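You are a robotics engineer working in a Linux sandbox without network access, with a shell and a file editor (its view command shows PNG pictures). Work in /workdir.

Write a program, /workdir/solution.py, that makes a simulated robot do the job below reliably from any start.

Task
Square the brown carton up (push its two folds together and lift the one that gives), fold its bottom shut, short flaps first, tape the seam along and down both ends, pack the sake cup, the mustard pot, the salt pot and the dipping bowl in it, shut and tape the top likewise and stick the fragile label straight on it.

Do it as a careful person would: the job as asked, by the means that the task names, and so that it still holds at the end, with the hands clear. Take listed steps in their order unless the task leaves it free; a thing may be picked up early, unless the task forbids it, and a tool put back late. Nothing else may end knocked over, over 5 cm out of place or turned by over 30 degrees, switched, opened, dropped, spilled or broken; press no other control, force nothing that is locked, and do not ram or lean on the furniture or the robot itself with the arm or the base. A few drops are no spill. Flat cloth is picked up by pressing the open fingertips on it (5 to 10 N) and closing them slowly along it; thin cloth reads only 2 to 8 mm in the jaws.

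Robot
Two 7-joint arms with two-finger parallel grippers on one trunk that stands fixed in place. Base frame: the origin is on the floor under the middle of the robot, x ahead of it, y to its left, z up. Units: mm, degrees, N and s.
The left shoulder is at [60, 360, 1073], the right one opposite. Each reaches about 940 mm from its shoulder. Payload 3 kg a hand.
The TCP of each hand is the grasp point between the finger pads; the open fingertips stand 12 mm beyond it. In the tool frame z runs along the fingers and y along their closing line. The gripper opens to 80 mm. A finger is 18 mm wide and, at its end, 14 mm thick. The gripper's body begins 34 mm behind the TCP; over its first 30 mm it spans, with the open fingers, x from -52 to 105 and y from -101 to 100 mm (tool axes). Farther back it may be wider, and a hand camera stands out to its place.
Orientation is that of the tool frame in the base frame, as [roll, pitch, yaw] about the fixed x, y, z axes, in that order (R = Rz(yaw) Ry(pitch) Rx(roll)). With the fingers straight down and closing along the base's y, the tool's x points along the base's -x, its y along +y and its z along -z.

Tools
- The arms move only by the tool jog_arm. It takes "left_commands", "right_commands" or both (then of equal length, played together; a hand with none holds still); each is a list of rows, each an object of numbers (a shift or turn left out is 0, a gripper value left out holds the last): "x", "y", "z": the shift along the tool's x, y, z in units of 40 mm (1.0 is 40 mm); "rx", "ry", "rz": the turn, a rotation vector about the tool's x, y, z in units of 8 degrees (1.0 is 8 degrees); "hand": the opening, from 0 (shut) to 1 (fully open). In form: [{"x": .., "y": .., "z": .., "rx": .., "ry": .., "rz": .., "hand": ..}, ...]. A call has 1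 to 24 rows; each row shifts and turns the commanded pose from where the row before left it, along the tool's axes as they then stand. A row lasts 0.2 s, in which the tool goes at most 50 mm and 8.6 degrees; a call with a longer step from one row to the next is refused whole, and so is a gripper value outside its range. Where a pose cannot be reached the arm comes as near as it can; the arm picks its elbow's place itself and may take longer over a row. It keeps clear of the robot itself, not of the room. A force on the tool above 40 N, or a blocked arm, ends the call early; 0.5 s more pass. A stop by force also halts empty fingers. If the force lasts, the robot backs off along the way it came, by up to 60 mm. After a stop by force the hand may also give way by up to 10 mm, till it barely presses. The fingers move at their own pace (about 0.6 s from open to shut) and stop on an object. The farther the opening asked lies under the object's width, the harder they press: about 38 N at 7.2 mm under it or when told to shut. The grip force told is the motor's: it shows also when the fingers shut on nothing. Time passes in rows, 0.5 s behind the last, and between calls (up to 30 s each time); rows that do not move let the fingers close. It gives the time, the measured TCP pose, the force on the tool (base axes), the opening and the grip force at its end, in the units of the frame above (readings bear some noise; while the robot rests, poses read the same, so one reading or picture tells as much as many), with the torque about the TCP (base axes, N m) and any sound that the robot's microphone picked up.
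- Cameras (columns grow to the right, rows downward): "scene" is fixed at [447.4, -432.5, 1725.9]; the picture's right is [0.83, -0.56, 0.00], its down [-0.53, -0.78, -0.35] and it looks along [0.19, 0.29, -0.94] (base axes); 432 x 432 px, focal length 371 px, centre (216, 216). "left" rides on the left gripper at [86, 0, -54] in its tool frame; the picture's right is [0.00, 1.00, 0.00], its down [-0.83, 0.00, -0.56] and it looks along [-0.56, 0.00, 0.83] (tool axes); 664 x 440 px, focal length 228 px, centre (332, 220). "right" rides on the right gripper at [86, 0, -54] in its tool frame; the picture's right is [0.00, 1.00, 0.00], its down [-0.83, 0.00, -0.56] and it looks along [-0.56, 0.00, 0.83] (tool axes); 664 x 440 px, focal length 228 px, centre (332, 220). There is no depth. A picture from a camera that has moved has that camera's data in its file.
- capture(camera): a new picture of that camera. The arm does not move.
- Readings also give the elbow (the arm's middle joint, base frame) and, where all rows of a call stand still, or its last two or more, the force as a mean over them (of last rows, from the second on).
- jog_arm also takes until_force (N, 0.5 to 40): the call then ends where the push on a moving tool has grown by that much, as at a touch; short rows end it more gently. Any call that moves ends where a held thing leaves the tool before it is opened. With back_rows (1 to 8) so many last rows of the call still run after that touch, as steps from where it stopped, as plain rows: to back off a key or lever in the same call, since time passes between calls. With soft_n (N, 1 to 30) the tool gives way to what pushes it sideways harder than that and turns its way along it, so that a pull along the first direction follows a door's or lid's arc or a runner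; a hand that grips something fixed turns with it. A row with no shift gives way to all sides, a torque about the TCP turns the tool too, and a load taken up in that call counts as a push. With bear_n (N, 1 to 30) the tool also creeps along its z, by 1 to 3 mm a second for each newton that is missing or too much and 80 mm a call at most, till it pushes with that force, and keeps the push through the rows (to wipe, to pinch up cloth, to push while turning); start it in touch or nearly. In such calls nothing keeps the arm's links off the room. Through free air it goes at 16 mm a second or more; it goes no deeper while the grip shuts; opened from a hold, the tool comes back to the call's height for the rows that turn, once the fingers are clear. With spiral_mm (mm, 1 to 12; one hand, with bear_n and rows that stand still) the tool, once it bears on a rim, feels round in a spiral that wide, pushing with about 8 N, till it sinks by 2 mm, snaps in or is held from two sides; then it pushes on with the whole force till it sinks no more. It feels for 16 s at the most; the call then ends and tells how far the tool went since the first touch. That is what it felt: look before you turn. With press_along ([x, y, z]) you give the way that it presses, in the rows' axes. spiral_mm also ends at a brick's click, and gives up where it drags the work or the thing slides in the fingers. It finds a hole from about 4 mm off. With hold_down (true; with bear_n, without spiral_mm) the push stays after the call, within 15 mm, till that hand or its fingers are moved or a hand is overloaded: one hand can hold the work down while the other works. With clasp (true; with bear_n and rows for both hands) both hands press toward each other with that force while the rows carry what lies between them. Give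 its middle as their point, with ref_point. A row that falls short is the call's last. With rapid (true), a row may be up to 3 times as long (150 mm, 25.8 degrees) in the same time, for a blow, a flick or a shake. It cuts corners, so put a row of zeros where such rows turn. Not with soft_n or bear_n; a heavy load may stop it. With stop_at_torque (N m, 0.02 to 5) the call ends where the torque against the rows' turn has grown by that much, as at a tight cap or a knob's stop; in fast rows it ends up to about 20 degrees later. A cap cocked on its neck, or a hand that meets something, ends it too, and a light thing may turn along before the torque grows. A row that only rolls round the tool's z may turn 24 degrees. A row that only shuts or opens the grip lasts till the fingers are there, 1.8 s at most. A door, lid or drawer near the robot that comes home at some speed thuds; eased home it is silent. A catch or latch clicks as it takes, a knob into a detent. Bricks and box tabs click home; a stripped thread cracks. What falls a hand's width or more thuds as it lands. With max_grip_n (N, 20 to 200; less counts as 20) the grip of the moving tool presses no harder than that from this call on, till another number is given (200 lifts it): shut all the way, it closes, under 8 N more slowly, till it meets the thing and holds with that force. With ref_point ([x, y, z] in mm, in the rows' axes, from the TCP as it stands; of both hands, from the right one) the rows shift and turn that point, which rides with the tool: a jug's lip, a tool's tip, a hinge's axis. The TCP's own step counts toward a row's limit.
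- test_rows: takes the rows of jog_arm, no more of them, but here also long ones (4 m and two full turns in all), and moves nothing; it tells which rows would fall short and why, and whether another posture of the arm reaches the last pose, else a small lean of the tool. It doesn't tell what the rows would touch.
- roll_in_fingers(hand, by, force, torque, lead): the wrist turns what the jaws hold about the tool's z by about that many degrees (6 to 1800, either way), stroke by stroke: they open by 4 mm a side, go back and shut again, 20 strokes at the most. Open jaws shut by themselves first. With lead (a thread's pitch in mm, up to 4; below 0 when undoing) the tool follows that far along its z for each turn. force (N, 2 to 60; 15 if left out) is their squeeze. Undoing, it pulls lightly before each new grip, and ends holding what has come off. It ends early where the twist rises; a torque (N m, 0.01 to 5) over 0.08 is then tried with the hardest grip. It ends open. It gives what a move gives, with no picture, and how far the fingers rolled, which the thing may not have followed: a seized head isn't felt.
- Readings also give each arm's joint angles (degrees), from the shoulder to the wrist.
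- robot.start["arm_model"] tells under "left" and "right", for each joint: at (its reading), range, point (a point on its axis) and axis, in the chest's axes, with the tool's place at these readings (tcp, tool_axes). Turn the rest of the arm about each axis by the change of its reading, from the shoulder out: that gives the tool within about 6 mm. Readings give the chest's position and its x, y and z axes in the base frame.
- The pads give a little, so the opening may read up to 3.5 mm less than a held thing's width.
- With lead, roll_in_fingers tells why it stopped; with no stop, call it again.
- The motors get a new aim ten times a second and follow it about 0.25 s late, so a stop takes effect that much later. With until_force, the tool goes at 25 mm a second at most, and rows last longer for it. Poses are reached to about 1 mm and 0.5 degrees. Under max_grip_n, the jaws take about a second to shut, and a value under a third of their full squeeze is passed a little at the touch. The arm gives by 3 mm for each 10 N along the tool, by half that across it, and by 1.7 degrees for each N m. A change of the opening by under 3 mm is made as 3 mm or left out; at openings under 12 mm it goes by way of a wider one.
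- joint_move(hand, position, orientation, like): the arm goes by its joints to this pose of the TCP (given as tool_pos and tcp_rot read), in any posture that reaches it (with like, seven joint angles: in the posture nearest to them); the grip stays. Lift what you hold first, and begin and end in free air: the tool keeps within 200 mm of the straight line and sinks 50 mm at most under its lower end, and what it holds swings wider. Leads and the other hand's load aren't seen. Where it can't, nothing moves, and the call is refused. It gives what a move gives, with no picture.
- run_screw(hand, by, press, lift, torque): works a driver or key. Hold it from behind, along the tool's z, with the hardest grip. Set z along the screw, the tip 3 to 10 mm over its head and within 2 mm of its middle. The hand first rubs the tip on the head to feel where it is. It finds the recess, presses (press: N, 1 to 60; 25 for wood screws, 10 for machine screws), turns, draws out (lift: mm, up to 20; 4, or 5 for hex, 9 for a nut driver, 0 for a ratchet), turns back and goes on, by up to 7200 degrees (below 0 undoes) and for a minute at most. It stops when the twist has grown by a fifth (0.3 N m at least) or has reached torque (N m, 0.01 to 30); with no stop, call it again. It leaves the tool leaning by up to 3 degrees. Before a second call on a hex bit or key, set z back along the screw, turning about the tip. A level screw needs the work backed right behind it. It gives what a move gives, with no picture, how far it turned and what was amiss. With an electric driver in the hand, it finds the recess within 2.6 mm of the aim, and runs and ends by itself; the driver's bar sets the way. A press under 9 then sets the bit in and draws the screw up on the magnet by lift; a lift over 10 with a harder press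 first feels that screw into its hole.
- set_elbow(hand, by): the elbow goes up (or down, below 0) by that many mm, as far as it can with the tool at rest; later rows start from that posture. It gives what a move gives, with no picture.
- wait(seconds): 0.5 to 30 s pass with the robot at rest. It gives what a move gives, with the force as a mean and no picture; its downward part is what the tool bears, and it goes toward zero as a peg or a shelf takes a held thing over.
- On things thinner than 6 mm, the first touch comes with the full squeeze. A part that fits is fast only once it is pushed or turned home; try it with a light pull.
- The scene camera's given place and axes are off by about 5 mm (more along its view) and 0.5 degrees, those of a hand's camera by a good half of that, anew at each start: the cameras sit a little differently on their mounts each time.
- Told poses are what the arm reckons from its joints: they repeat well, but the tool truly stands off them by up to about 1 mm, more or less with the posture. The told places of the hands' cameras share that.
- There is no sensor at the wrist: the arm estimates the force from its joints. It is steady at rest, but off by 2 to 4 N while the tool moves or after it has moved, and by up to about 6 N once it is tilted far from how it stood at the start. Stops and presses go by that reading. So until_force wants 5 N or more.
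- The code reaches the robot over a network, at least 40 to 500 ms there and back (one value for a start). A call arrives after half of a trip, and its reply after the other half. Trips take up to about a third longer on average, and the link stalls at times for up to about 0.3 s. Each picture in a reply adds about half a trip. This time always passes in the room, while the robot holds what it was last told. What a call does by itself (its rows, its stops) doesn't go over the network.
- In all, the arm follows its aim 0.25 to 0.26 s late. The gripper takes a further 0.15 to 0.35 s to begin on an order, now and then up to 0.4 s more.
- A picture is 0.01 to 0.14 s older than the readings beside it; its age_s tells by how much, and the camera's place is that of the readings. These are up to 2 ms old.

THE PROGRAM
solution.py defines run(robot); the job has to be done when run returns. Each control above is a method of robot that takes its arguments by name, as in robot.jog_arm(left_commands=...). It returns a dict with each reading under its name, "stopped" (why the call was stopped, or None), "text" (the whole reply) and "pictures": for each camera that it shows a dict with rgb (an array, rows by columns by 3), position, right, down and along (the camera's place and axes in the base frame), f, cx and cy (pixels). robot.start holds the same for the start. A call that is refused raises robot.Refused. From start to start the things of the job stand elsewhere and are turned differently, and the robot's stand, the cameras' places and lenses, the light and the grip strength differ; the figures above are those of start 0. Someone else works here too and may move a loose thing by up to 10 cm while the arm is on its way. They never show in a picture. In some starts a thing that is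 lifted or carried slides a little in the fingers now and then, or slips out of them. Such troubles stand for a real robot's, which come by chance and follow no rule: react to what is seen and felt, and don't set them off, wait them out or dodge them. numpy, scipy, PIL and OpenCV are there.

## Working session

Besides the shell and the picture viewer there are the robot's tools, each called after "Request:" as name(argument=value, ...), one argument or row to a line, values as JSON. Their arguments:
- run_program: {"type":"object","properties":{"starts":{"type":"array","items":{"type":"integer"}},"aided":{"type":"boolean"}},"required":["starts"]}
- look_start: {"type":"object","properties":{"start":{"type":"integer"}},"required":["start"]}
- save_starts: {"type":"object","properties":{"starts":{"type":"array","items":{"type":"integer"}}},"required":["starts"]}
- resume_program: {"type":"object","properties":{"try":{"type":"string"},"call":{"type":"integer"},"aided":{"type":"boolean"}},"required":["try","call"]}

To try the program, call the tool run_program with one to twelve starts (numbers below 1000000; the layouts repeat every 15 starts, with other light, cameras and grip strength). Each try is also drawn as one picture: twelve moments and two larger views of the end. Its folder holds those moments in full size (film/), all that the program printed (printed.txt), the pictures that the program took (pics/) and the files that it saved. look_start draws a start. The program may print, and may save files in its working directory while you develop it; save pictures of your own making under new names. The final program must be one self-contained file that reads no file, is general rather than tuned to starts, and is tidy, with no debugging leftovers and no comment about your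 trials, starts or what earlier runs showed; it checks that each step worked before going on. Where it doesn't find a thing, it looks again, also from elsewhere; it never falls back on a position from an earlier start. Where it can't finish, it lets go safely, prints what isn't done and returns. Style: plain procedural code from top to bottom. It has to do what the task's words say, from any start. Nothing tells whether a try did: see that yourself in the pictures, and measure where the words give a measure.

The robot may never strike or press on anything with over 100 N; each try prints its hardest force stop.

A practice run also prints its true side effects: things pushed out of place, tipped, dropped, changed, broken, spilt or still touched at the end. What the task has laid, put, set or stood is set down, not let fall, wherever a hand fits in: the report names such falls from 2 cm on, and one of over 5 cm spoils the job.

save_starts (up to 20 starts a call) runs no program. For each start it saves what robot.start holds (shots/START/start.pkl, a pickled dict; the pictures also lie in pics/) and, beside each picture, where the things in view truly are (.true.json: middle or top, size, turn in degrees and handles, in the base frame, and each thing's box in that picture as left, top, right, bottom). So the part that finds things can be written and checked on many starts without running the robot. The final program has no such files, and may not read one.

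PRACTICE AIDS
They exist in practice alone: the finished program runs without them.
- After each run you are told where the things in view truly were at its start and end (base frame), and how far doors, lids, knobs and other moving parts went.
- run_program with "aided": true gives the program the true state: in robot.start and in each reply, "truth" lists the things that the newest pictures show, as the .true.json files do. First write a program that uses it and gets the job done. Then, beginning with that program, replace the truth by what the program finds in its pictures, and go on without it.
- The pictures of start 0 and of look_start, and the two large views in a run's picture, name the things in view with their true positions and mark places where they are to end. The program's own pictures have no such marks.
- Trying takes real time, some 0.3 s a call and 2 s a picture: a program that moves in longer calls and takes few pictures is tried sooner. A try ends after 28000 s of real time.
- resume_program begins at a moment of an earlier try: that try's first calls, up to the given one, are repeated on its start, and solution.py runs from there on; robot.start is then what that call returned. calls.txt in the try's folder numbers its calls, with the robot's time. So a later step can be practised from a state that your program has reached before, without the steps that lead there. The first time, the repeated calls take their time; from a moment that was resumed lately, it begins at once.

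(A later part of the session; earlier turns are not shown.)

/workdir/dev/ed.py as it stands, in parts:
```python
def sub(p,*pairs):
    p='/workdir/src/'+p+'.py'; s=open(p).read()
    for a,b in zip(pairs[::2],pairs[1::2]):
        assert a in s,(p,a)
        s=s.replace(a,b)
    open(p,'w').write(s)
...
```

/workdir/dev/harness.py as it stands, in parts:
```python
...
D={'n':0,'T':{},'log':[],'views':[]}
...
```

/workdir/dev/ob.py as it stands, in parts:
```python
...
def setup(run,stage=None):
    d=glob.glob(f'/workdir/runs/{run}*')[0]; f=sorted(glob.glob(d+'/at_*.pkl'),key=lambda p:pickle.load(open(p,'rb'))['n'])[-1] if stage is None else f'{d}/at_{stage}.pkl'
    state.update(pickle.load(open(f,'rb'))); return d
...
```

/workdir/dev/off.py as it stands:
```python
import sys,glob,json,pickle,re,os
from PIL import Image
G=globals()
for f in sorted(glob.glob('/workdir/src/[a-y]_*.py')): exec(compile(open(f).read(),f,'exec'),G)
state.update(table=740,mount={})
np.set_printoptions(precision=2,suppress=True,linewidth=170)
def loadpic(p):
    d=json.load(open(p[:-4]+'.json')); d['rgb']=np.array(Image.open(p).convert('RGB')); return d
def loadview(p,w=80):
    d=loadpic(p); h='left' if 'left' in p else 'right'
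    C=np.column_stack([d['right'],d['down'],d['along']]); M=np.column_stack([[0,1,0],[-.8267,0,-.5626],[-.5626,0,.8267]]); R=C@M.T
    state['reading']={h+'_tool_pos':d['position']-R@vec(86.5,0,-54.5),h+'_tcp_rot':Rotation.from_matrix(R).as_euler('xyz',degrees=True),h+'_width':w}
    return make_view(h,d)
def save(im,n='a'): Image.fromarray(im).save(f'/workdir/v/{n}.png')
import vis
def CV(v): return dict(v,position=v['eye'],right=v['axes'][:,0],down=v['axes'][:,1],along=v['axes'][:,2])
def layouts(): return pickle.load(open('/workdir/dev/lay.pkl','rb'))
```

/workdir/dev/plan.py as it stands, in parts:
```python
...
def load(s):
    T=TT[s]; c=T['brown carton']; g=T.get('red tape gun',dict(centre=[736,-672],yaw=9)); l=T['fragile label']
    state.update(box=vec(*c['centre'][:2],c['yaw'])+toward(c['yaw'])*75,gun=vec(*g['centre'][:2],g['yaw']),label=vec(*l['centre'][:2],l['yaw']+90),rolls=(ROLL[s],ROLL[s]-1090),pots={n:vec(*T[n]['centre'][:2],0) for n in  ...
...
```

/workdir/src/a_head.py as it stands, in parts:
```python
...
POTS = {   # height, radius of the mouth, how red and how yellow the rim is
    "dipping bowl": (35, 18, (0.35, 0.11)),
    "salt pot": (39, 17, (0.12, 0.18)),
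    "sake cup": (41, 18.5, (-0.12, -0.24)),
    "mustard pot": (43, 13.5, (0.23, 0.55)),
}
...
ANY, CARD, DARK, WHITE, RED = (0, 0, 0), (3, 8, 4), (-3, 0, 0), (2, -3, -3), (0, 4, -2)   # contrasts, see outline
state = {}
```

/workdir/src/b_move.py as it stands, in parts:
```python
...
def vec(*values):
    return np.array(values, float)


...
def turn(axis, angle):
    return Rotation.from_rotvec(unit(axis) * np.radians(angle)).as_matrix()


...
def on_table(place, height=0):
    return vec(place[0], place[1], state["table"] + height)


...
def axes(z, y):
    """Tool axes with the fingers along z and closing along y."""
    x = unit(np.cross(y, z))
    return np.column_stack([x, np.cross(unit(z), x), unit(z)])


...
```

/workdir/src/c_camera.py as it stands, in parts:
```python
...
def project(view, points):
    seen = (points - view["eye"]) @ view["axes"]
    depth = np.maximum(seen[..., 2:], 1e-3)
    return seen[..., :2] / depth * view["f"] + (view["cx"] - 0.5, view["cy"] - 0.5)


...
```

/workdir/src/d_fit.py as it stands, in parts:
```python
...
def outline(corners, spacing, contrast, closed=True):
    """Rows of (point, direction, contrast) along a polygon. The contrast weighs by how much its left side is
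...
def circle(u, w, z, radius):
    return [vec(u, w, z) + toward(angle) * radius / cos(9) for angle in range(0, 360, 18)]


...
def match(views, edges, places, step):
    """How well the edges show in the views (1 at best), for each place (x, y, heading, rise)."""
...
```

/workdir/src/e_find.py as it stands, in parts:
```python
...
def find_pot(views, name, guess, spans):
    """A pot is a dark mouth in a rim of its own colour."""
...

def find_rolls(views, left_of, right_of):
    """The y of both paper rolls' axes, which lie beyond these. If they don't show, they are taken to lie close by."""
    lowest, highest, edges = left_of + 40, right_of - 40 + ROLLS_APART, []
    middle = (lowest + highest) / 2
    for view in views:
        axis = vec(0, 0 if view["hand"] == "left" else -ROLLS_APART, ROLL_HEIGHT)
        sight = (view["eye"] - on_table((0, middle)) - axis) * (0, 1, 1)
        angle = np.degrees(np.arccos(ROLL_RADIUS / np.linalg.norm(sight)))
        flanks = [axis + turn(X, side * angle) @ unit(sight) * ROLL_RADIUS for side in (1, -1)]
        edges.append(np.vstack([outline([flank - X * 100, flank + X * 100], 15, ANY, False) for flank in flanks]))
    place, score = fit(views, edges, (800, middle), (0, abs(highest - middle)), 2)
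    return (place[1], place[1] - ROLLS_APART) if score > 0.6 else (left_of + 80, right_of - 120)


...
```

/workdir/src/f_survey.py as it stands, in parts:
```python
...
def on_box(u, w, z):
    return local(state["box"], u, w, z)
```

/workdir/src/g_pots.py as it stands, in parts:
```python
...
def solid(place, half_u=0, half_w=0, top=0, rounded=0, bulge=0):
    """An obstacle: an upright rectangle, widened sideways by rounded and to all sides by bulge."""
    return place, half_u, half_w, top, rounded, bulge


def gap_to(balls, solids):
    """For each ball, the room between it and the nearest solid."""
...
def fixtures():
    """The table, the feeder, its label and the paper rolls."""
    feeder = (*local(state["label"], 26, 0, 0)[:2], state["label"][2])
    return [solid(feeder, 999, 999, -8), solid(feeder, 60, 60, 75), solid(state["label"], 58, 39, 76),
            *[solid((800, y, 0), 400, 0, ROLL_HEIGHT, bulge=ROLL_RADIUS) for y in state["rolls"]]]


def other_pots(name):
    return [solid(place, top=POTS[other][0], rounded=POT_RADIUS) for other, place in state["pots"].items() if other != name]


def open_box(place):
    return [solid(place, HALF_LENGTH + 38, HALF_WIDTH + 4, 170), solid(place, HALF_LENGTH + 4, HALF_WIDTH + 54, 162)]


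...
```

Request:
run_program(
  starts=[2,8,13,14],
  aided=true,
)

```text
start 2: the program ran to its end; ended at 117 s after 52 calls; force stops 0; side effects: none; picture: runs/068_start2/film.png
truly, at the start (base frame, mm): brown carton middle [712.0, -91.0, 742.0], turned -84.0 degrees; sake cup middle [866.0, 35.0, 760.0], turned 104.0 degrees; brown carton inside top [668.0, -95.0, 818.0], turned -84.0 degrees; mustard pot middle [576.0, 194.0, 761.0], turned -72.0 degrees; salt pot middle [733.0, 301.0, 759.0], turned 41.0 degrees; dipping bowl middle [766.0, 90.0, 757.0], turned -19.0 degrees; fragile label middle [887.0, 215.0, 815.0], turned -108.0 degrees; brown carton back bottom flap middle [641.0, -249.0, 751.0], turned to 0.0 degrees (shut 90.0, open 0.0); brown carton back wall middle [729.0, -240.0, 751.0], turned to 178.0 degrees (shut 90.0, open 0.0); brown carton front bottom flap middle [624.0, -100.0, 742.0], turned to 0.0 degrees (shut 90.0, open 0.0); brown carton left bottom flap middle [625.0, -70.0, 748.0], turned to 0.0 degrees (shut 90.0, open 0.0); brown carton back top flap middle [817.0, -230.0, 751.0], turned to 0.0 degrees (shut 90.0, open 0.0); brown carton left wall middle [709.0, -61.0, 748.0], turned to 2.0 degrees (shut 90.0, open 0.0); brown carton front top flap middle [801.0, -81.0, 742.0], turned to 0.0 degrees (shut 90.0, open 0.0); brown carton left top flap middle [794.0, -51.0, 748.0], turned to 0.0 degrees (shut 90.0, open 0.0); red tape gun middle [755.0, -463.0, 769.0], turned 10.0 degrees
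truly, at the end (base frame, mm): sake cup middle [866.0, 35.0, 760.0], turned 104.0 degrees; brown carton inside top [668.0, -95.0, 818.0], turned -84.0 degrees; mustard pot middle [625.0, 222.0, 761.0], turned 125.0 degrees; salt pot middle [733.0, 301.0, 759.0], turned 41.0 degrees; dipping bowl middle [766.0, 90.0, 757.0], turned -19.0 degrees; fragile label middle [887.0, 215.0, 815.0], turned -108.0 degrees; brown carton left wall middle [709.0, -61.0, 748.0], turned to 2.0 degrees (shut 90.0, open 0.0); brown carton left top flap middle [794.0, -51.0, 748.0], turned to 0.0 degrees (shut 90.0, open 0.0); brown carton left bottom flap middle [625.0, -70.0, 748.0], turned to 0.0 degrees (shut 90.0, open 0.0); brown carton front top flap middle [801.0, -81.0, 742.0], turned to 0.0 degrees (shut 90.0, open 0.0); brown carton front bottom flap middle [624.0, -100.0, 742.0], turned to 0.0 degrees (shut 90.0, open 0.0); label feeder middle [912.0, 207.0, 777.0], turned -108.0 degrees; brown carton right bottom flap middle [648.0, -279.0, 744.0], turned to -0.0 degrees (shut 90.0, open 0.0); brown carton back bottom flap middle [641.0, -249.0, 751.0], turned to 0.0 degrees (shut 90.0, open 0.0); brown carton back wall middle [729.0, -240.0, 751.0], turned to 178.0 degrees (shut 90.0, open 0.0); brown carton back top flap middle [817.0, -230.0, 751.0], turned to 0.0 degrees (shut 90.0, open 0.0)
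truly, parts that move: brown carton back bottom flap turns from 90 (shut) to 0 (open) degrees: 0 at the start, 0 to 0 on the way, 0 at the end; brown carton back wall turns from 90 (shut) to 0 (open) degrees: 178 at the start, 178 to 178 on the way, 178 at the end; brown carton front bottom flap turns from 90 (shut) to 0 (open) degrees: 0 at the start, 0 to 0 on the way, 0 at the end; brown carton left bottom flap turns from 90 (shut) to 0 (open) degrees: 0 at the start, 0 to 0 on the way, 0 at the end; brown carton back top flap turns from 90 (shut) to 0 (open) degrees: 0 at the start, 0 to 0 on the way, 0 at the end; brown carton left wall turns from 90 (shut) to 0 (open) degrees: 2 at the start, 2 to 2 on the way, 2 at the end; brown carton front top flap turns from 90 (shut) to 0 (open) degrees: 0 at the start, 0 to 0 on the way, 0 at the end; brown carton left top flap turns from 90 (shut) to 0 (open) degrees: 0 at the start, 0 to 0 on the way, 0 at the end
OK to tip_data 52

start 8: the program ran to its end; ended at 153 s after 63 calls; force stops 0; side effects: pk sake was dropped, not set down; pk dip was dropped, not set down; sake cup was let fall 8 cm into its place; dipping bowl was let fall 7 cm into its place; picture: runs/068_start8/film.png
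truly, at the start (base frame, mm): brown carton middle [757.0, -215.0, 742.0], turned -77.0 degrees; sake cup middle [710.0, -36.0, 760.0], turned -23.0 degrees; brown carton inside top [714.0, -225.0, 818.0], turned -77.0 degrees; mustard pot middle [730.0, 153.0, 761.0], turned 20.0 degrees; salt pot middle [636.0, 178.0, 759.0], turned -172.0 degrees; dipping bowl middle [596.0, 74.0, 757.0], turned -175.0 degrees; fragile label middle [909.0, 89.0, 815.0], turned -81.0 degrees; brown carton left bottom flap middle [668.0, -204.0, 748.0], turned to 0.0 degrees (shut 90.0, open 0.0); brown carton front bottom flap middle [670.0, -235.0, 742.0], turned to 0.0 degrees (shut 90.0, open 0.0); brown carton left wall middle [751.0, -186.0, 748.0], turned to 2.0 degrees (shut 90.0, open 0.0); brown carton back bottom flap middle [703.0, -381.0, 751.0], turned to 0.0 degrees (shut 90.0, open 0.0); brown carton right bottom flap middle [713.0, -409.0, 744.0], turned to -0.0 degrees (shut 90.0, open 0.0); brown carton back wall middle [790.0, -362.0, 751.0], turned to 178.0 degrees (shut 90.0, open 0.0); brown carton left top flap middle [833.0, -167.0, 748.0], turned to 0.0 degrees (shut 90.0, open 0.0); label feeder middle [935.0, 93.0, 777.0], turned -81.0 degrees; brown carton front top flap middle [844.0, -196.0, 742.0], turned to 0.0 degrees (shut 90.0, open 0.0)
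truly, at the end (base frame, mm): brown carton middle [757.0, -215.0, 742.0], turned -77.0 degrees; sake cup middle [789.0, -36.0, 760.0], turned 156.0 degrees; brown carton inside top [714.0, -225.0, 818.0], turned -77.0 degrees; mustard pot middle [730.0, 153.0, 761.0], turned 20.0 degrees; salt pot middle [636.0, 178.0, 759.0], turned -172.0 degrees; dipping bowl middle [666.0, 93.0, 757.0], turned 21.0 degrees; fragile label middle [909.0, 89.0, 815.0], turned -81.0 degrees; label feeder middle [935.0, 93.0, 777.0], turned -81.0 degrees; brown carton left wall middle [751.0, -186.0, 748.0], turned to 2.0 degrees (shut 90.0, open 0.0); brown carton left top flap middle [833.0, -167.0, 748.0], turned to 0.0 degrees (shut 90.0, open 0.0); brown carton back bottom flap middle [703.0, -381.0, 751.0], turned to 0.0 degrees (shut 90.0, open 0.0); brown carton left bottom flap middle [668.0, -204.0, 748.0], turned to 0.0 degrees (shut 90.0, open 0.0); brown carton right bottom flap middle [713.0, -409.0, 744.0], turned to -0.0 degrees (shut 90.0, open 0.0); brown carton front top flap middle [844.0, -196.0, 742.0], turned to 0.0 degrees (shut 90.0, open 0.0); brown carton front bottom flap middle [670.0, -235.0, 742.0], turned to 0.0 degrees (shut 90.0, open 0.0)
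truly, parts that move: brown carton left bottom flap turns from 90 (shut) to 0 (open) degrees: 0 at the start, 0 to 0 on the way, 0 at the end; brown carton front bottom flap turns from 90 (shut) to 0 (open) degrees: 0 at the start, 0 to 0 on the way, 0 at the end; brown carton left wall turns from 90 (shut) to 0 (open) degrees: 2 at the start, 2 to 2 on the way, 2 at the end; brown carton back bottom flap turns from 90 (shut) to 0 (open) degrees: 0 at the start, 0 to 0 on the way, 0 at the end; brown carton right bottom flap turns from 90 (shut) to 0 (open) degrees: -0 at the start, -0 to -0 on the way, -0 at the end; brown carton back wall turns from 90 (shut) to 0 (open) degrees: 178 at the start, 178 to 178 on the way, 178 at the end; brown carton left top flap turns from 90 (shut) to 0 (open) degrees: 0 at the start, 0 to 0 on the way, 0 at the end; brown carton front top flap turns from 90 (shut) to 0 (open) degrees: 0 at the start, 0 to 0 on the way, 0 at the end
OK to tip_data 63

start 13: the program ran to its end; ended at 61 s after 27 calls; force stops 0; side effects: pk dip was dropped, not set down; dipping bowl was let fall 20 cm into its place; picture: runs/068_start13/film.png
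truly, at the start (base frame, mm): brown carton middle [731.0, -73.0, 742.0], turned -93.0 degrees; sake cup middle [625.0, 235.0, 760.0], turned 134.0 degrees; brown carton inside top [686.0, -71.0, 818.0], turned -93.0 degrees; mustard pot middle [718.0, 243.0, 761.0], turned -49.0 degrees; salt pot middle [894.0, 91.0, 759.0], turned -24.0 degrees; dipping bowl middle [649.0, 121.0, 757.0], turned 172.0 degrees; fragile label middle [862.0, 282.0, 815.0], turned -81.0 degrees; brown carton back bottom flap middle [634.0, -218.0, 751.0], turned to 0.0 degrees (shut 90.0, open 0.0); brown carton front bottom flap middle [642.0, -68.0, 742.0], turned to 0.0 degrees (shut 90.0, open 0.0); brown carton left bottom flap middle [648.0, -39.0, 748.0], turned to 0.0 degrees (shut 90.0, open 0.0); brown carton back wall middle [723.0, -223.0, 751.0], turned to 178.0 degrees (shut 90.0, open 0.0); brown carton left wall middle [733.0, -43.0, 748.0], turned to 2.0 degrees (shut 90.0, open 0.0); brown carton back top flap middle [811.0, -228.0, 751.0], turned to 0.0 degrees (shut 90.0, open 0.0); label feeder middle [887.0, 286.0, 777.0], turned -81.0 degrees; brown carton left top flap middle [817.0, -48.0, 748.0], turned to 0.0 degrees (shut 90.0, open 0.0); brown carton front top flap middle [820.0, -78.0, 742.0], turned to 0.0 degrees (shut 90.0, open 0.0)
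truly, at the end (base frame, mm): brown carton middle [731.0, -73.0, 742.0], turned -93.0 degrees; sake cup middle [625.0, 235.0, 760.0], turned 134.0 degrees; brown carton inside top [686.0, -71.0, 818.0], turned -93.0 degrees; mustard pot middle [718.0, 243.0, 761.0], turned -49.0 degrees; salt pot middle [894.0, 91.0, 759.0], turned -24.0 degrees; dipping bowl middle [719.0, 143.0, 757.0], turned -25.0 degrees; fragile label middle [862.0, 282.0, 815.0], turned -81.0 degrees; brown carton left bottom flap middle [648.0, -39.0, 748.0], turned to 0.0 degrees (shut 90.0, open 0.0); brown carton front bottom flap middle [642.0, -68.0, 742.0], turned to 0.0 degrees (shut 90.0, open 0.0); brown carton left wall middle [733.0, -43.0, 748.0], turned to 2.0 degrees (shut 90.0, open 0.0); brown carton left top flap middle [817.0, -48.0, 748.0], turned to 0.0 degrees (shut 90.0, open 0.0); brown carton front top flap middle [820.0, -78.0, 742.0], turned to 0.0 degrees (shut 90.0, open 0.0); brown carton back bottom flap middle [634.0, -218.0, 751.0], turned to 0.0 degrees (shut 90.0, open 0.0); brown carton back wall middle [723.0, -223.0, 751.0], turned to 178.0 degrees (shut 90.0, open 0.0); label feeder middle [887.0, 286.0, 777.0], turned -81.0 degrees; brown carton back top flap middle [811.0, -228.0, 751.0], turned to 0.0 degrees (shut 90.0, open 0.0)
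truly, parts that move: brown carton back bottom flap turns from 90 (shut) to 0 (open) degrees: 0 at the start, 0 to 0 on the way, 0 at the end; brown carton front bottom flap turns from 90 (shut) to 0 (open) degrees: 0 at the start, 0 to 0 on the way, 0 at the end; brown carton left bottom flap turns from 90 (shut) to 0 (open) degrees: 0 at the start, 0 to 0 on the way, 0 at the end; brown carton back wall turns from 90 (shut) to 0 (open) degrees: 178 at the start, 178 to 178 on the way, 178 at the end; brown carton left wall turns from 90 (shut) to 0 (open) degrees: 2 at the start, 2 to 2 on the way, 2 at the end; brown carton back top flap turns from 90 (shut) to 0 (open) degrees: 0 at the start, 0 to 0 on the way, 0 at the end; brown carton left top flap turns from 90 (shut) to 0 (open) degrees: 0 at the start, 0 to 0 on the way, 0 at the end; brown carton front top flap turns from 90 (shut) to 0 (open) degrees: 0 at the start, 0 to 0 on the way, 0 at the end
FAILED in tip_data 24 RuntimeError('a pose is out of reach')

start 14: the program ran to its end; ended at 188 s after 75 calls; force stops 0; side effects: pk sake was dropped, not set down; pk dip was dropped, not set down; sake cup was let fall 8 cm into its place; dipping bowl was let fall 8 cm into its place; picture: runs/068_start14/film.png
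truly, at the start (base frame, mm): brown carton middle [762.0, -235.0, 742.0], turned -84.0 degrees; sake cup middle [676.0, -17.0, 760.0], turned 65.0 degrees; brown carton inside top [718.0, -240.0, 818.0], turned -84.0 degrees; mustard pot middle [789.0, -9.0, 761.0], turned 163.0 degrees; salt pot middle [754.0, 163.0, 759.0], turned -166.0 degrees; dipping bowl middle [722.0, 70.0, 757.0], turned 177.0 degrees; fragile label middle [892.0, 91.0, 815.0], turned -109.0 degrees; brown carton back bottom flap middle [691.0, -394.0, 751.0], turned to 0.0 degrees (shut 90.0, open 0.0); brown carton front bottom flap middle [674.0, -245.0, 742.0], turned to 0.0 degrees (shut 90.0, open 0.0); brown carton left bottom flap middle [674.0, -215.0, 748.0], turned to 0.0 degrees (shut 90.0, open 0.0); label feeder middle [916.0, 83.0, 777.0], turned -109.0 degrees; brown carton back wall middle [779.0, -384.0, 751.0], turned to 178.0 degrees (shut 90.0, open 0.0); brown carton left wall middle [759.0, -205.0, 748.0], turned to 2.0 degrees (shut 90.0, open 0.0); brown carton back top flap middle [867.0, -374.0, 751.0], turned to 0.0 degrees (shut 90.0, open 0.0)
truly, at the end (base frame, mm): brown carton middle [762.0, -235.0, 742.0], turned -84.0 degrees; sake cup middle [739.0, -18.0, 760.0], turned -113.0 degrees; brown carton inside top [718.0, -240.0, 818.0], turned -84.0 degrees; mustard pot middle [792.0, -9.0, 761.0], turned 166.0 degrees; salt pot middle [754.0, 163.0, 759.0], turned -166.0 degrees; dipping bowl middle [798.0, 92.0, 757.0], turned 73.0 degrees; fragile label middle [892.0, 91.0, 815.0], turned -109.0 degrees; label feeder middle [916.0, 83.0, 777.0], turned -109.0 degrees; brown carton back bottom flap middle [691.0, -394.0, 751.0], turned to 0.0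 degrees (shut 90.0, open 0.0); brown carton left wall middle [759.0, -205.0, 748.0], turned to 2.0 degrees (shut 90.0, open 0.0); brown carton left bottom flap middle [674.0, -215.0, 748.0], turned to 0.0 degrees (shut 90.0, open 0.0); brown carton left top flap middle [843.0, -196.0, 748.0], turned to 0.0 degrees (shut 90.0, open 0.0); brown carton front bottom flap middle [674.0, -245.0, 742.0], turned to 0.0 degrees (shut 90.0, open 0.0); brown carton front top flap middle [850.0, -225.0, 742.0], turned to 0.0 degrees (shut 90.0, open 0.0); brown carton back wall middle [779.0, -384.0, 751.0], turned to 178.0 degrees (shut 90.0, open 0.0)
truly, parts that move: brown carton back bottom flap turns from 90 (shut) to 0 (open) degrees: 0 at the start, 0 to 0 on the way, 0 at the end; brown carton front bottom flap turns from 90 (shut) to 0 (open) degrees: 0 at the start, 0 to 0 on the way, 0 at the end; brown carton left bottom flap turns from 90 (shut) to 0 (open) degrees: 0 at the start, 0 to 0 on the way, 0 at the end; brown carton back wall turns from 90 (shut) to 0 (open) degrees: 178 at the start, 178 to 178 on the way, 178 at the end; brown carton left wall turns from 90 (shut) to 0 (open) degrees: 2 at the start, 2 to 2 on the way, 2 at the end; brown carton back top flap turns from 90 (shut) to 0 (open) degrees: 0 at the start, 0 to 0 on the way, 0 at the end; brown carton front top flap turns from 90 (shut) to 0 (open) degrees: 0 at the start, 0 to 0 on the way, 0 at the end; brown carton left top flap turns from 90 (shut) to 0 (open) degrees: 0 at the start, 0 to 0 on the way, 0 at the end
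OK to tip_data 75
```

```bash
cd /workdir; grep -hE "t[0-9]{2,3}( |$)|^tip" runs/068*/log.txt | sed -E 's/ [a-z]{2}=-?[0-9]+//g; s/ C\[[^ ]*//' | grep -v False | cut -c1-130 | head -40; grep -n "bowl\[" runs/062_start10/log.txt | tail -3 | cut -c1-200; ls runs/062_start10/*.pkl
```

```text
20 tip_one:18 R[-2,-3,-6]w54  bowl[658,119,980]t94
21 tip_one:18 R[-4,-3,-6]w54 right hand out of reach, approached as far as the arm can: row 9 (row 9: joint 2, 6 at its end (1 is 
tipfail dipping bowl a pose is out of reach
22 tip_data:7 L[-1,1,-1]w80  bowl[658,123,968]t124
23 tip_data:7 R[-4,-3,-5]w80 heard: thud bowl[733,146,763]t27
32 tip_one:18 L[-4,1,4]w54  bowl[730,74,984]t116
33 tip_one:18 L[-3,0,4]w54  bowl[730,74,900]t125
34 tip_one:19 L[-3,1,3]w54  bowl[731,73,840]t125
tip dipping bowl True
46 tip_one:18 R[-2,0,-1]w50  cup[680,-19,979]t93
47 tip_one:18 R[-1,0,-1]w50  cup[681,-16,898]t125
48 tip_one:19 R[0,1,0]w50  cup[682,-18,837]t125
tip sake cup True
24 tip_one:18 R[-3,-2,0]w53  SLID mustard pot [-2.6 -1.2 -0.2] stop must[577,197,978]t79
25 tip_one:18 R[-4,-1,1]w53  must[580,198,896]t125
26 tip_one:19 R[-3,-2,2]w53  must[581,197,835]t125
27 tip_one:20 R[-4,0,3]w80  must[631,233,767]t35
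tip mustard pot True
20 tip_one:18 R[-1,0,-1]w54  bowl[601,74,978]t82
21 tip_one:18 R[-2,-1,0]w54  bowl[603,76,898]t125
22 tip_one:19 R[-1,-1,0]w54  bowl[604,76,838]t125
23 tip_one:20 R[-1,-1,0]w80  bowl[669,92,760]t10
tip dipping bowl True
34 tip_one:18 R[0,-1,0]w50  cup[713,-38,979]t93
35 tip_one:18 R[-1,-1,1]w50  cup[715,-36,896]t125
36 tip_one:19 R[0,-1,-1]w50  cup[715,-36,839]t125
tip sake cup True
263:193 pick_pot:13 L[-3,0,-1]w54  lw=2 bowl[638,199,757]
264:194 pick_pot:14 L[-3,0,0]w48 stopped in row 6 (left hand): the held thing left the tool; the commanded pose is now the measured one lw=2 bowl[720,196,758]t178
265:195 leave_pot:1 L[-3,0,0]w70  lw=2 bowl[722,194,757]t180
runs/062_start10/at_make_room.pkl
runs/062_start10/at_survey.pkl
runs/062_start10/dev.pkl
```

```bash
cd /workdir/dev; cat > fp.py <<'E'
from ob import *
import time
def ring(view,spot,r=26):
    R=axes(view["eye"]-on_table(spot,24),X)
    return outline(vec(*circle(0,0,0,r))@R.T+Z*24,99,ANY)
def scan(views,name,step):
    spots=vec(*[(x,y,state["table"]+20,0) for x in range(540,960,40) for y in np.arange(-160,state["rolls"][0],40)])
    solids=fixtures()[1:]+other_pots(name)+state['boxes']
    out=[]
    for s in spots:
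        P=vec(*[(s[0]+a,s[1]+b,0,0) for a in range(-20,20,4) for b in range(-20,20,4)])
        ok=gap_to(P+(0,0,state["table"]+20,20),solids)>0
        if ok.any():
            sc=match(views,[ring(v,s) for v in views],P[ok],step); out.append((sc.max(),*P[ok][sc.argmax()][:2]))
    out=np.array(sorted(out,reverse=True)); far=out[np.linalg.norm(out[:,1:]-out[0,1:],axis=1)>45]
    return out[0],far[0]
for run,pics,name in (('067_start5',(280,282,285),'mustard pot'),('062_start10',(237,239,242),'dipping bowl')):
    d=setup(run); T=pickle.load(open(d+'/dev.pkl','rb'))['T']
    state['pots']={n:vec(*T[n]['centre'][:2],0) for n in POTS}
    state['boxes']=open_box(state['box']) if '067' in run else [solid(state['box'],181,127,30)]
    views=[loadview(f'{d}/pics/{n}_left.png') for n in pics]
    for n in POTS:
      for step in (4,6,8):
        t=time.time(); print(run,n,T[n]['tilt'],state['pots'][n][:2],step,*scan(views,n,step),round(time.time()-t,1))
E
python3 fp.py
```

```text
067_start5 dipping bowl 0 [ 635. -301.] 4 [  0.72 520.   -64.  ] [   0.7  532.  -116. ] 0.3
067_start5 dipping bowl 0 [ 635. -301.] 6 [   0.76  528.   -112.  ] [  0.75 520.   -60.  ] 0.3
067_start5 dipping bowl 0 [ 635. -301.] 8 [  0.8 532.  -64. ] [   0.79  528.   -112.  ] 0.3
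067_start5 salt pot 0 [798. 109.] 4 [  0.88 800.   108.  ] [  0.72 520.   -64.  ] 0.3
067_start5 salt pot 0 [798. 109.] 6 [  0.85 800.   108.  ] [   0.76  528.   -112.  ] 0.3
067_start5 salt pot 0 [798. 109.] 8 [  0.85 796.   112.  ] [  0.8 532.  -64. ] 0.3
067_start5 sake cup 0 [616. 131.] 4 [  0.91 616.   132.  ] [  0.72 520.   -64.  ] 0.3
067_start5 sake cup 0 [616. 131.] 6 [  0.92 616.   128.  ] [   0.76  528.   -112.  ] 0.3
067_start5 sake cup 0 [616. 131.] 8 [  0.94 612.   132.  ] [  0.8 532.  -64. ] 0.3
067_start5 mustard pot 126 [690. 224.] 4 [  0.84 688.   224.  ] [  0.72 520.   -64.  ] 0.3
067_start5 mustard pot 126 [690. 224.] 6 [  0.89 688.   224.  ] [   0.76  528.   -112.  ] 0.3
067_start5 mustard pot 126 [690. 224.] 8 [  0.91 688.   224.  ] [  0.8 532.  -64. ] 0.3
062_start10 dipping bowl 180 [722. 194.] 4 [  0.84 724.   192.  ] [   0.7  528.  -148. ] 0.2
062_start10 dipping bowl 180 [722. 194.] 6 [  0.85 720.   192.  ] [   0.74  532.   -152.  ] 0.2
062_start10 dipping bowl 180 [722. 194.] 8 [  0.87 720.   192.  ] [   0.79  532.   -152.  ] 0.2
062_start10 salt pot 0 [777. 201.] 4 [  0.94 776.   200.  ] [   0.7  528.  -148. ] 0.2
062_start10 salt pot 0 [777. 201.] 6 [  0.94 776.   200.  ] [   0.74  532.   -152.  ] 0.2
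062_start10 salt pot 0 [777. 201.] 8 [  0.94 780.   200.  ] [   0.79  532.   -152.  ] 0.2
062_start10 sake cup 0 [746.  84.] 4 [  0.91 744.    84.  ] [   0.7  528.  -148. ] 0.2
062_start10 sake cup 0 [746.  84.] 6 [  0.94 748.    80.  ] [   0.74  532.   -152.  ] 0.2
062_start10 sake cup 0 [746.  84.] 8 [  0.96 748.    80.  ] [   0.79  532.   -152.  ] 0.2
062_start10 mustard pot 0 [641.  72.] 4 [  0.93 640.    72.  ] [   0.7  528.  -148. ] 0.2
062_start10 mustard pot 0 [641.  72.] 6 [  0.95 640.    72.  ] [   0.74  532.   -152.  ] 0.2
062_start10 mustard pot 0 [641.  72.] 8 [  0.97 640.    72.  ] [   0.79  532.   -152.  ] 0.2
```

```bash
cd /workdir/dev; python3 - <<'E'
from ed import *
sub('e_find','''def find_rolls(''','''def find_fallen_pot(views, solids):
    """A pot that has rolled over shows as a ball, with plain table round it, where none of the solids is."""
    def balls(tile, radius):
        return [outline(circle(0, 0, 0, radius) @ axes(view["eye"] - on_table(tile), X).T + Z * 24, 99, ANY) for view in views]

    found = []
    for tile in itertools.product(range(560, 960, 40), np.arange(-200, state["rolls"][0], 40)):
        places = vec(*[(tile[0] + dx, tile[1] + dy, 0, 0) for dx, dy in itertools.product(range(-20, 20, 3), repeat=2)])
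        scores = match(views, balls(tile, 26), places, 6) - 0.5 * match(views, balls(tile, 40), places, 6)
        scores *= gap_to(places + (0, 0, state["table"], 20), solids) > 0
        found.append((scores.max(), *places[scores.argmax(), :3]))
    score, *place = max(found)
    return vec(*place) if score > 0.5 else None


def find_rolls(''') if False else None
E
grep -n "def find_rolls" ../src/*.py; cat ed.py; cat > fp2.py <<'E'
from ob import *
def balls(views,tile,radius,c): return [outline(circle(0, 0, 0, radius) @ axes(view["eye"] - on_table(tile), X).T + Z * 24, 99, c) for view in views]
def scan(views,solids):
    out=[]
    for tile in itertools.product(range(560, 960, 40), np.arange(-200, state["rolls"][0], 40)):
        P = vec(*[(tile[0] + dx, tile[1] + dy, 0, 0) for dx, dy in itertools.product(range(-20, 20, 3), repeat=2)])
        sc = match(views, balls(views,tile, 26,ANY), P, 6) - 0.5 * match(views, balls(views,tile, 40,ANY), P, 6)
        sc*=gap_to(P+(0,0,state["table"],20),solids)>0
        out.append((sc.max(),*P[sc.argmax()][:2]))
    out=np.array(sorted(out,reverse=True)); far=out[np.linalg.norm(out[:,1:]-out[0,1:],axis=1)>45]
    return out[0],far[0]
cases=[]
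for run,pics,name in (('067_start5',(280,282,285),'mustard pot'),('062_start10',(237,239,242),'dipping bowl'),('068_start2',0,0),('068_start8',0,0),('068_start14',0,0)):
    d=setup(run); D=pickle.load(open(d+'/dev.pkl','rb')); T=D['T']
    state['pots']={n:vec(*T[n]['centre'][:2],0) for n in POTS}
    boxes=open_box(state['box']) if '067' in run else [solid(state['box'],181,127,30)]
    views=[loadview(f'{d}/pics/{n}_left.png') for n in pics] if pics else [v for k,r,v in D['views'] if k=='wide' and r==1]
    for n in ([name] if name else ['mustard pot','salt pot']):
        print(run,n,T[n]['tilt'],state['pots'][n][:2],*scan(views,fixtures()[1:]+other_pots(n)+boxes))
E
time python3 fp2.py
```

```text
../src/e_find.py:52:def find_rolls(views, left_of, right_of):
def sub(p,*pairs):
    p='/workdir/src/'+p+'.py'; s=open(p).read()
    for a,b in zip(pairs[::2],pairs[1::2]):
        assert a in s,(p,a)
        s=s.replace(a,b)
    open(p,'w').write(s)
def redef(p,name,text):
    import re
    p='/workdir/src/'+p+'.py'; s=open(p).read(); a=s.index('def '+name+'(')
    m=re.search(r'\n\n\n',s[a:]); b=a+m.start() if m else len(s)
    open(p,'w').write(s[:a]+text.strip('\n')+s[b:])
067_start5 mustard pot 126 [690. 224.] [  0.67 690.   223.  ] [  0.47 540.   -64.  ]
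062_start10 dipping bowl 180 [722. 194.] [  0.54 718.   189.  ] [  0.39 543.   149.  ]
068_start2 mustard pot 0 [625. 222.] [  0.7 626.  220. ] [   0.41  540.   -113.  ]
068_start2 salt pot 0 [733. 301.] [  0.62 733.   303.  ] [   0.41  540.   -113.  ]
068_start8 mustard pot 0 [730. 153.] [  0.76 733.   152.  ] [  0.39 543.   155.  ]
068_start8 salt pot 0 [636. 178.] [  0.66 635.   179.  ] [  0.39 543.   155.  ]
068_start14 mustard pot 0 [792.  -9.] [  0.66 792.   -11.  ] [   0.51  576.   -122.  ]
068_start14 salt pot 0 [754. 163.] [  0.71 755.   164.  ] [   0.51  576.   -122.  ]
real	0m9.045s
user	0m9.057s
sys	0m0.104s
```

```bash
cd /workdir/dev; sed -i 's/sc = match(views, balls(views,tile, 26,ANY), P, 6) - 0.5 \* match(views, balls(views,tile, 40,ANY), P, 6)/sc = match(views, balls(views,tile, 26,(0,8,4)), P, 6)/' fp2.py; time python3 fp2.py
```

```text
067_start5 mustard pot 126 [690. 224.] [  0.74 690.   226.  ] [  0.23 915.   121.  ]
062_start10 dipping bowl 180 [722. 194.] [  0.6 721.  192. ] [  0.2 900.   -2. ]
068_start2 mustard pot 0 [625. 222.] [  0.88 626.   223.  ] [  0.3 899.   72. ]
068_start2 salt pot 0 [733. 301.] [  0.3 899.   72. ] [  0.3 890.  121. ]
068_start8 mustard pot 0 [730. 153.] [  0.93 733.   155.  ] [  0.23 918.    -2.  ]
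068_start8 salt pot 0 [636. 178.] [  0.23 918.    -2.  ] [   0.19  543.   -168.  ]
068_start14 mustard pot 0 [792.  -9.] [  0.88 792.   -11.  ] [  0.26 903.    -2.  ]
068_start14 salt pot 0 [754. 163.] [  0.26 903.    -2.  ] [  0.23 859.    13.  ]
real	0m5.705s
user	0m5.452s
sys	0m0.159s
```

```bash
cd /workdir/dev; cat > ib.py <<'E'
from ob import *
ims=[]
for d in sorted(glob.glob('/workdir/runs/06[567]*')):
    if not os.path.exists(d+'/at_close_top.pkl'): continue
    setup(d.split('/')[-1]+'/','close_top') if 0 else state.update(pickle.load(open(d+'/at_close_top.pkl','rb')))
    eye=on_box(0,0,290)
    ps=[p for p in sorted(glob.glob(d+'/pics/*_right.json')) if np.linalg.norm(json.load(open(p))['position']-eye)<6]
    if not ps: continue
    v=loadview(ps[-1][:-5]+'.png'); out=[]
    for n in POTS:
        p=find_pot([v],n,state['box'],(60,88)); out.append(None if p is None else np.round((turn(Z,-state['box'][2])@(p-state['box']))[:2]).astype(int).tolist())
    print(d.split('/')[-1],out); ims.append(v['rgb'][110:330,200:460])
b=loadview('/workdir/runs/062_start10/pics/239_left.png'); c=project(b,vec(722,194,760)).astype(int)
save(np.hstack(ims[:4]+[cv2.resize(b['rgb'][c[1]-55:c[1]+55,c[0]-55:c[0]+55],(220,220))]))
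E
python3 ib.py
```

```text
(no output)
```

View /workdir/v/a.png

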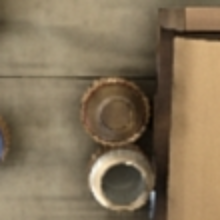

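```bash
cd /workdir/dev; sed -i "s/-eye)<6\]/-eye)<70]/" ib.py; python3 ib.py; grep -n -B3 "== close_top" ../runs/067_start16/log.txt | cut -c1-200
```

```text
065_start15 [[77, -37], [2, 17], [1, -42], [-78, -31]]
065_start21 [[75, -35], [2, 17], [0, -40], [-78, -37]]
065_start25 [[74, -36], [-1, 21], [2, -40], [-74, -38]]
065_start27 [[78, -41], [2, 17], [1, -42], [-76, -33]]
065_start29 [[75, -41], [1, 17], [-2, -43], [-79, -31]]
065_start8 [[76, -39], [0, 19], None, [-77, -39]]
066_start21 [[75, -38], [1, 16], [0, -41], [-79, -36]]
066_start22 [[78, -38], [2, 17], [3, -39], [-75, -35]]
066_start24 [[75, -39], [-3, 15], [-3, -41], [-78, -40]]
066_start26 [[78, -40], [2, 16], [-2, -40], [-78, -37]]
066_start28 [[76, -36], [5, 14], [4, -41], [-79, -30]]
067_start16 [[76, -40], [-1, 20], [1, -39], [-82, -37]]
067_start19 [[75, -41], [2, 16], None, [-77, -36]]
067_start2 [[77, -35], [3, 16], [-2, -40], [-76, -35]]
067_start3 [[79, -43], [4, 18], [3, -42], [-76, -38]]
369-   find_box [] -> (([ 687.5, -258.4,  -93.1]), (0.5476215606125251)) true [ 689. -256.  -93.]
370-278 look_from:1 R[-1,0,-1]w80  C[612,-255,792]/87/90 bt=-43 ft=-44 lt=-28 lw=88 rt=-27
371-279 look_from:2 cap right C[612,-255,792]/87/90 bt=-43 ft=-44 lt=-28 lw=88 rt=-27
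372:== close_top 279
```

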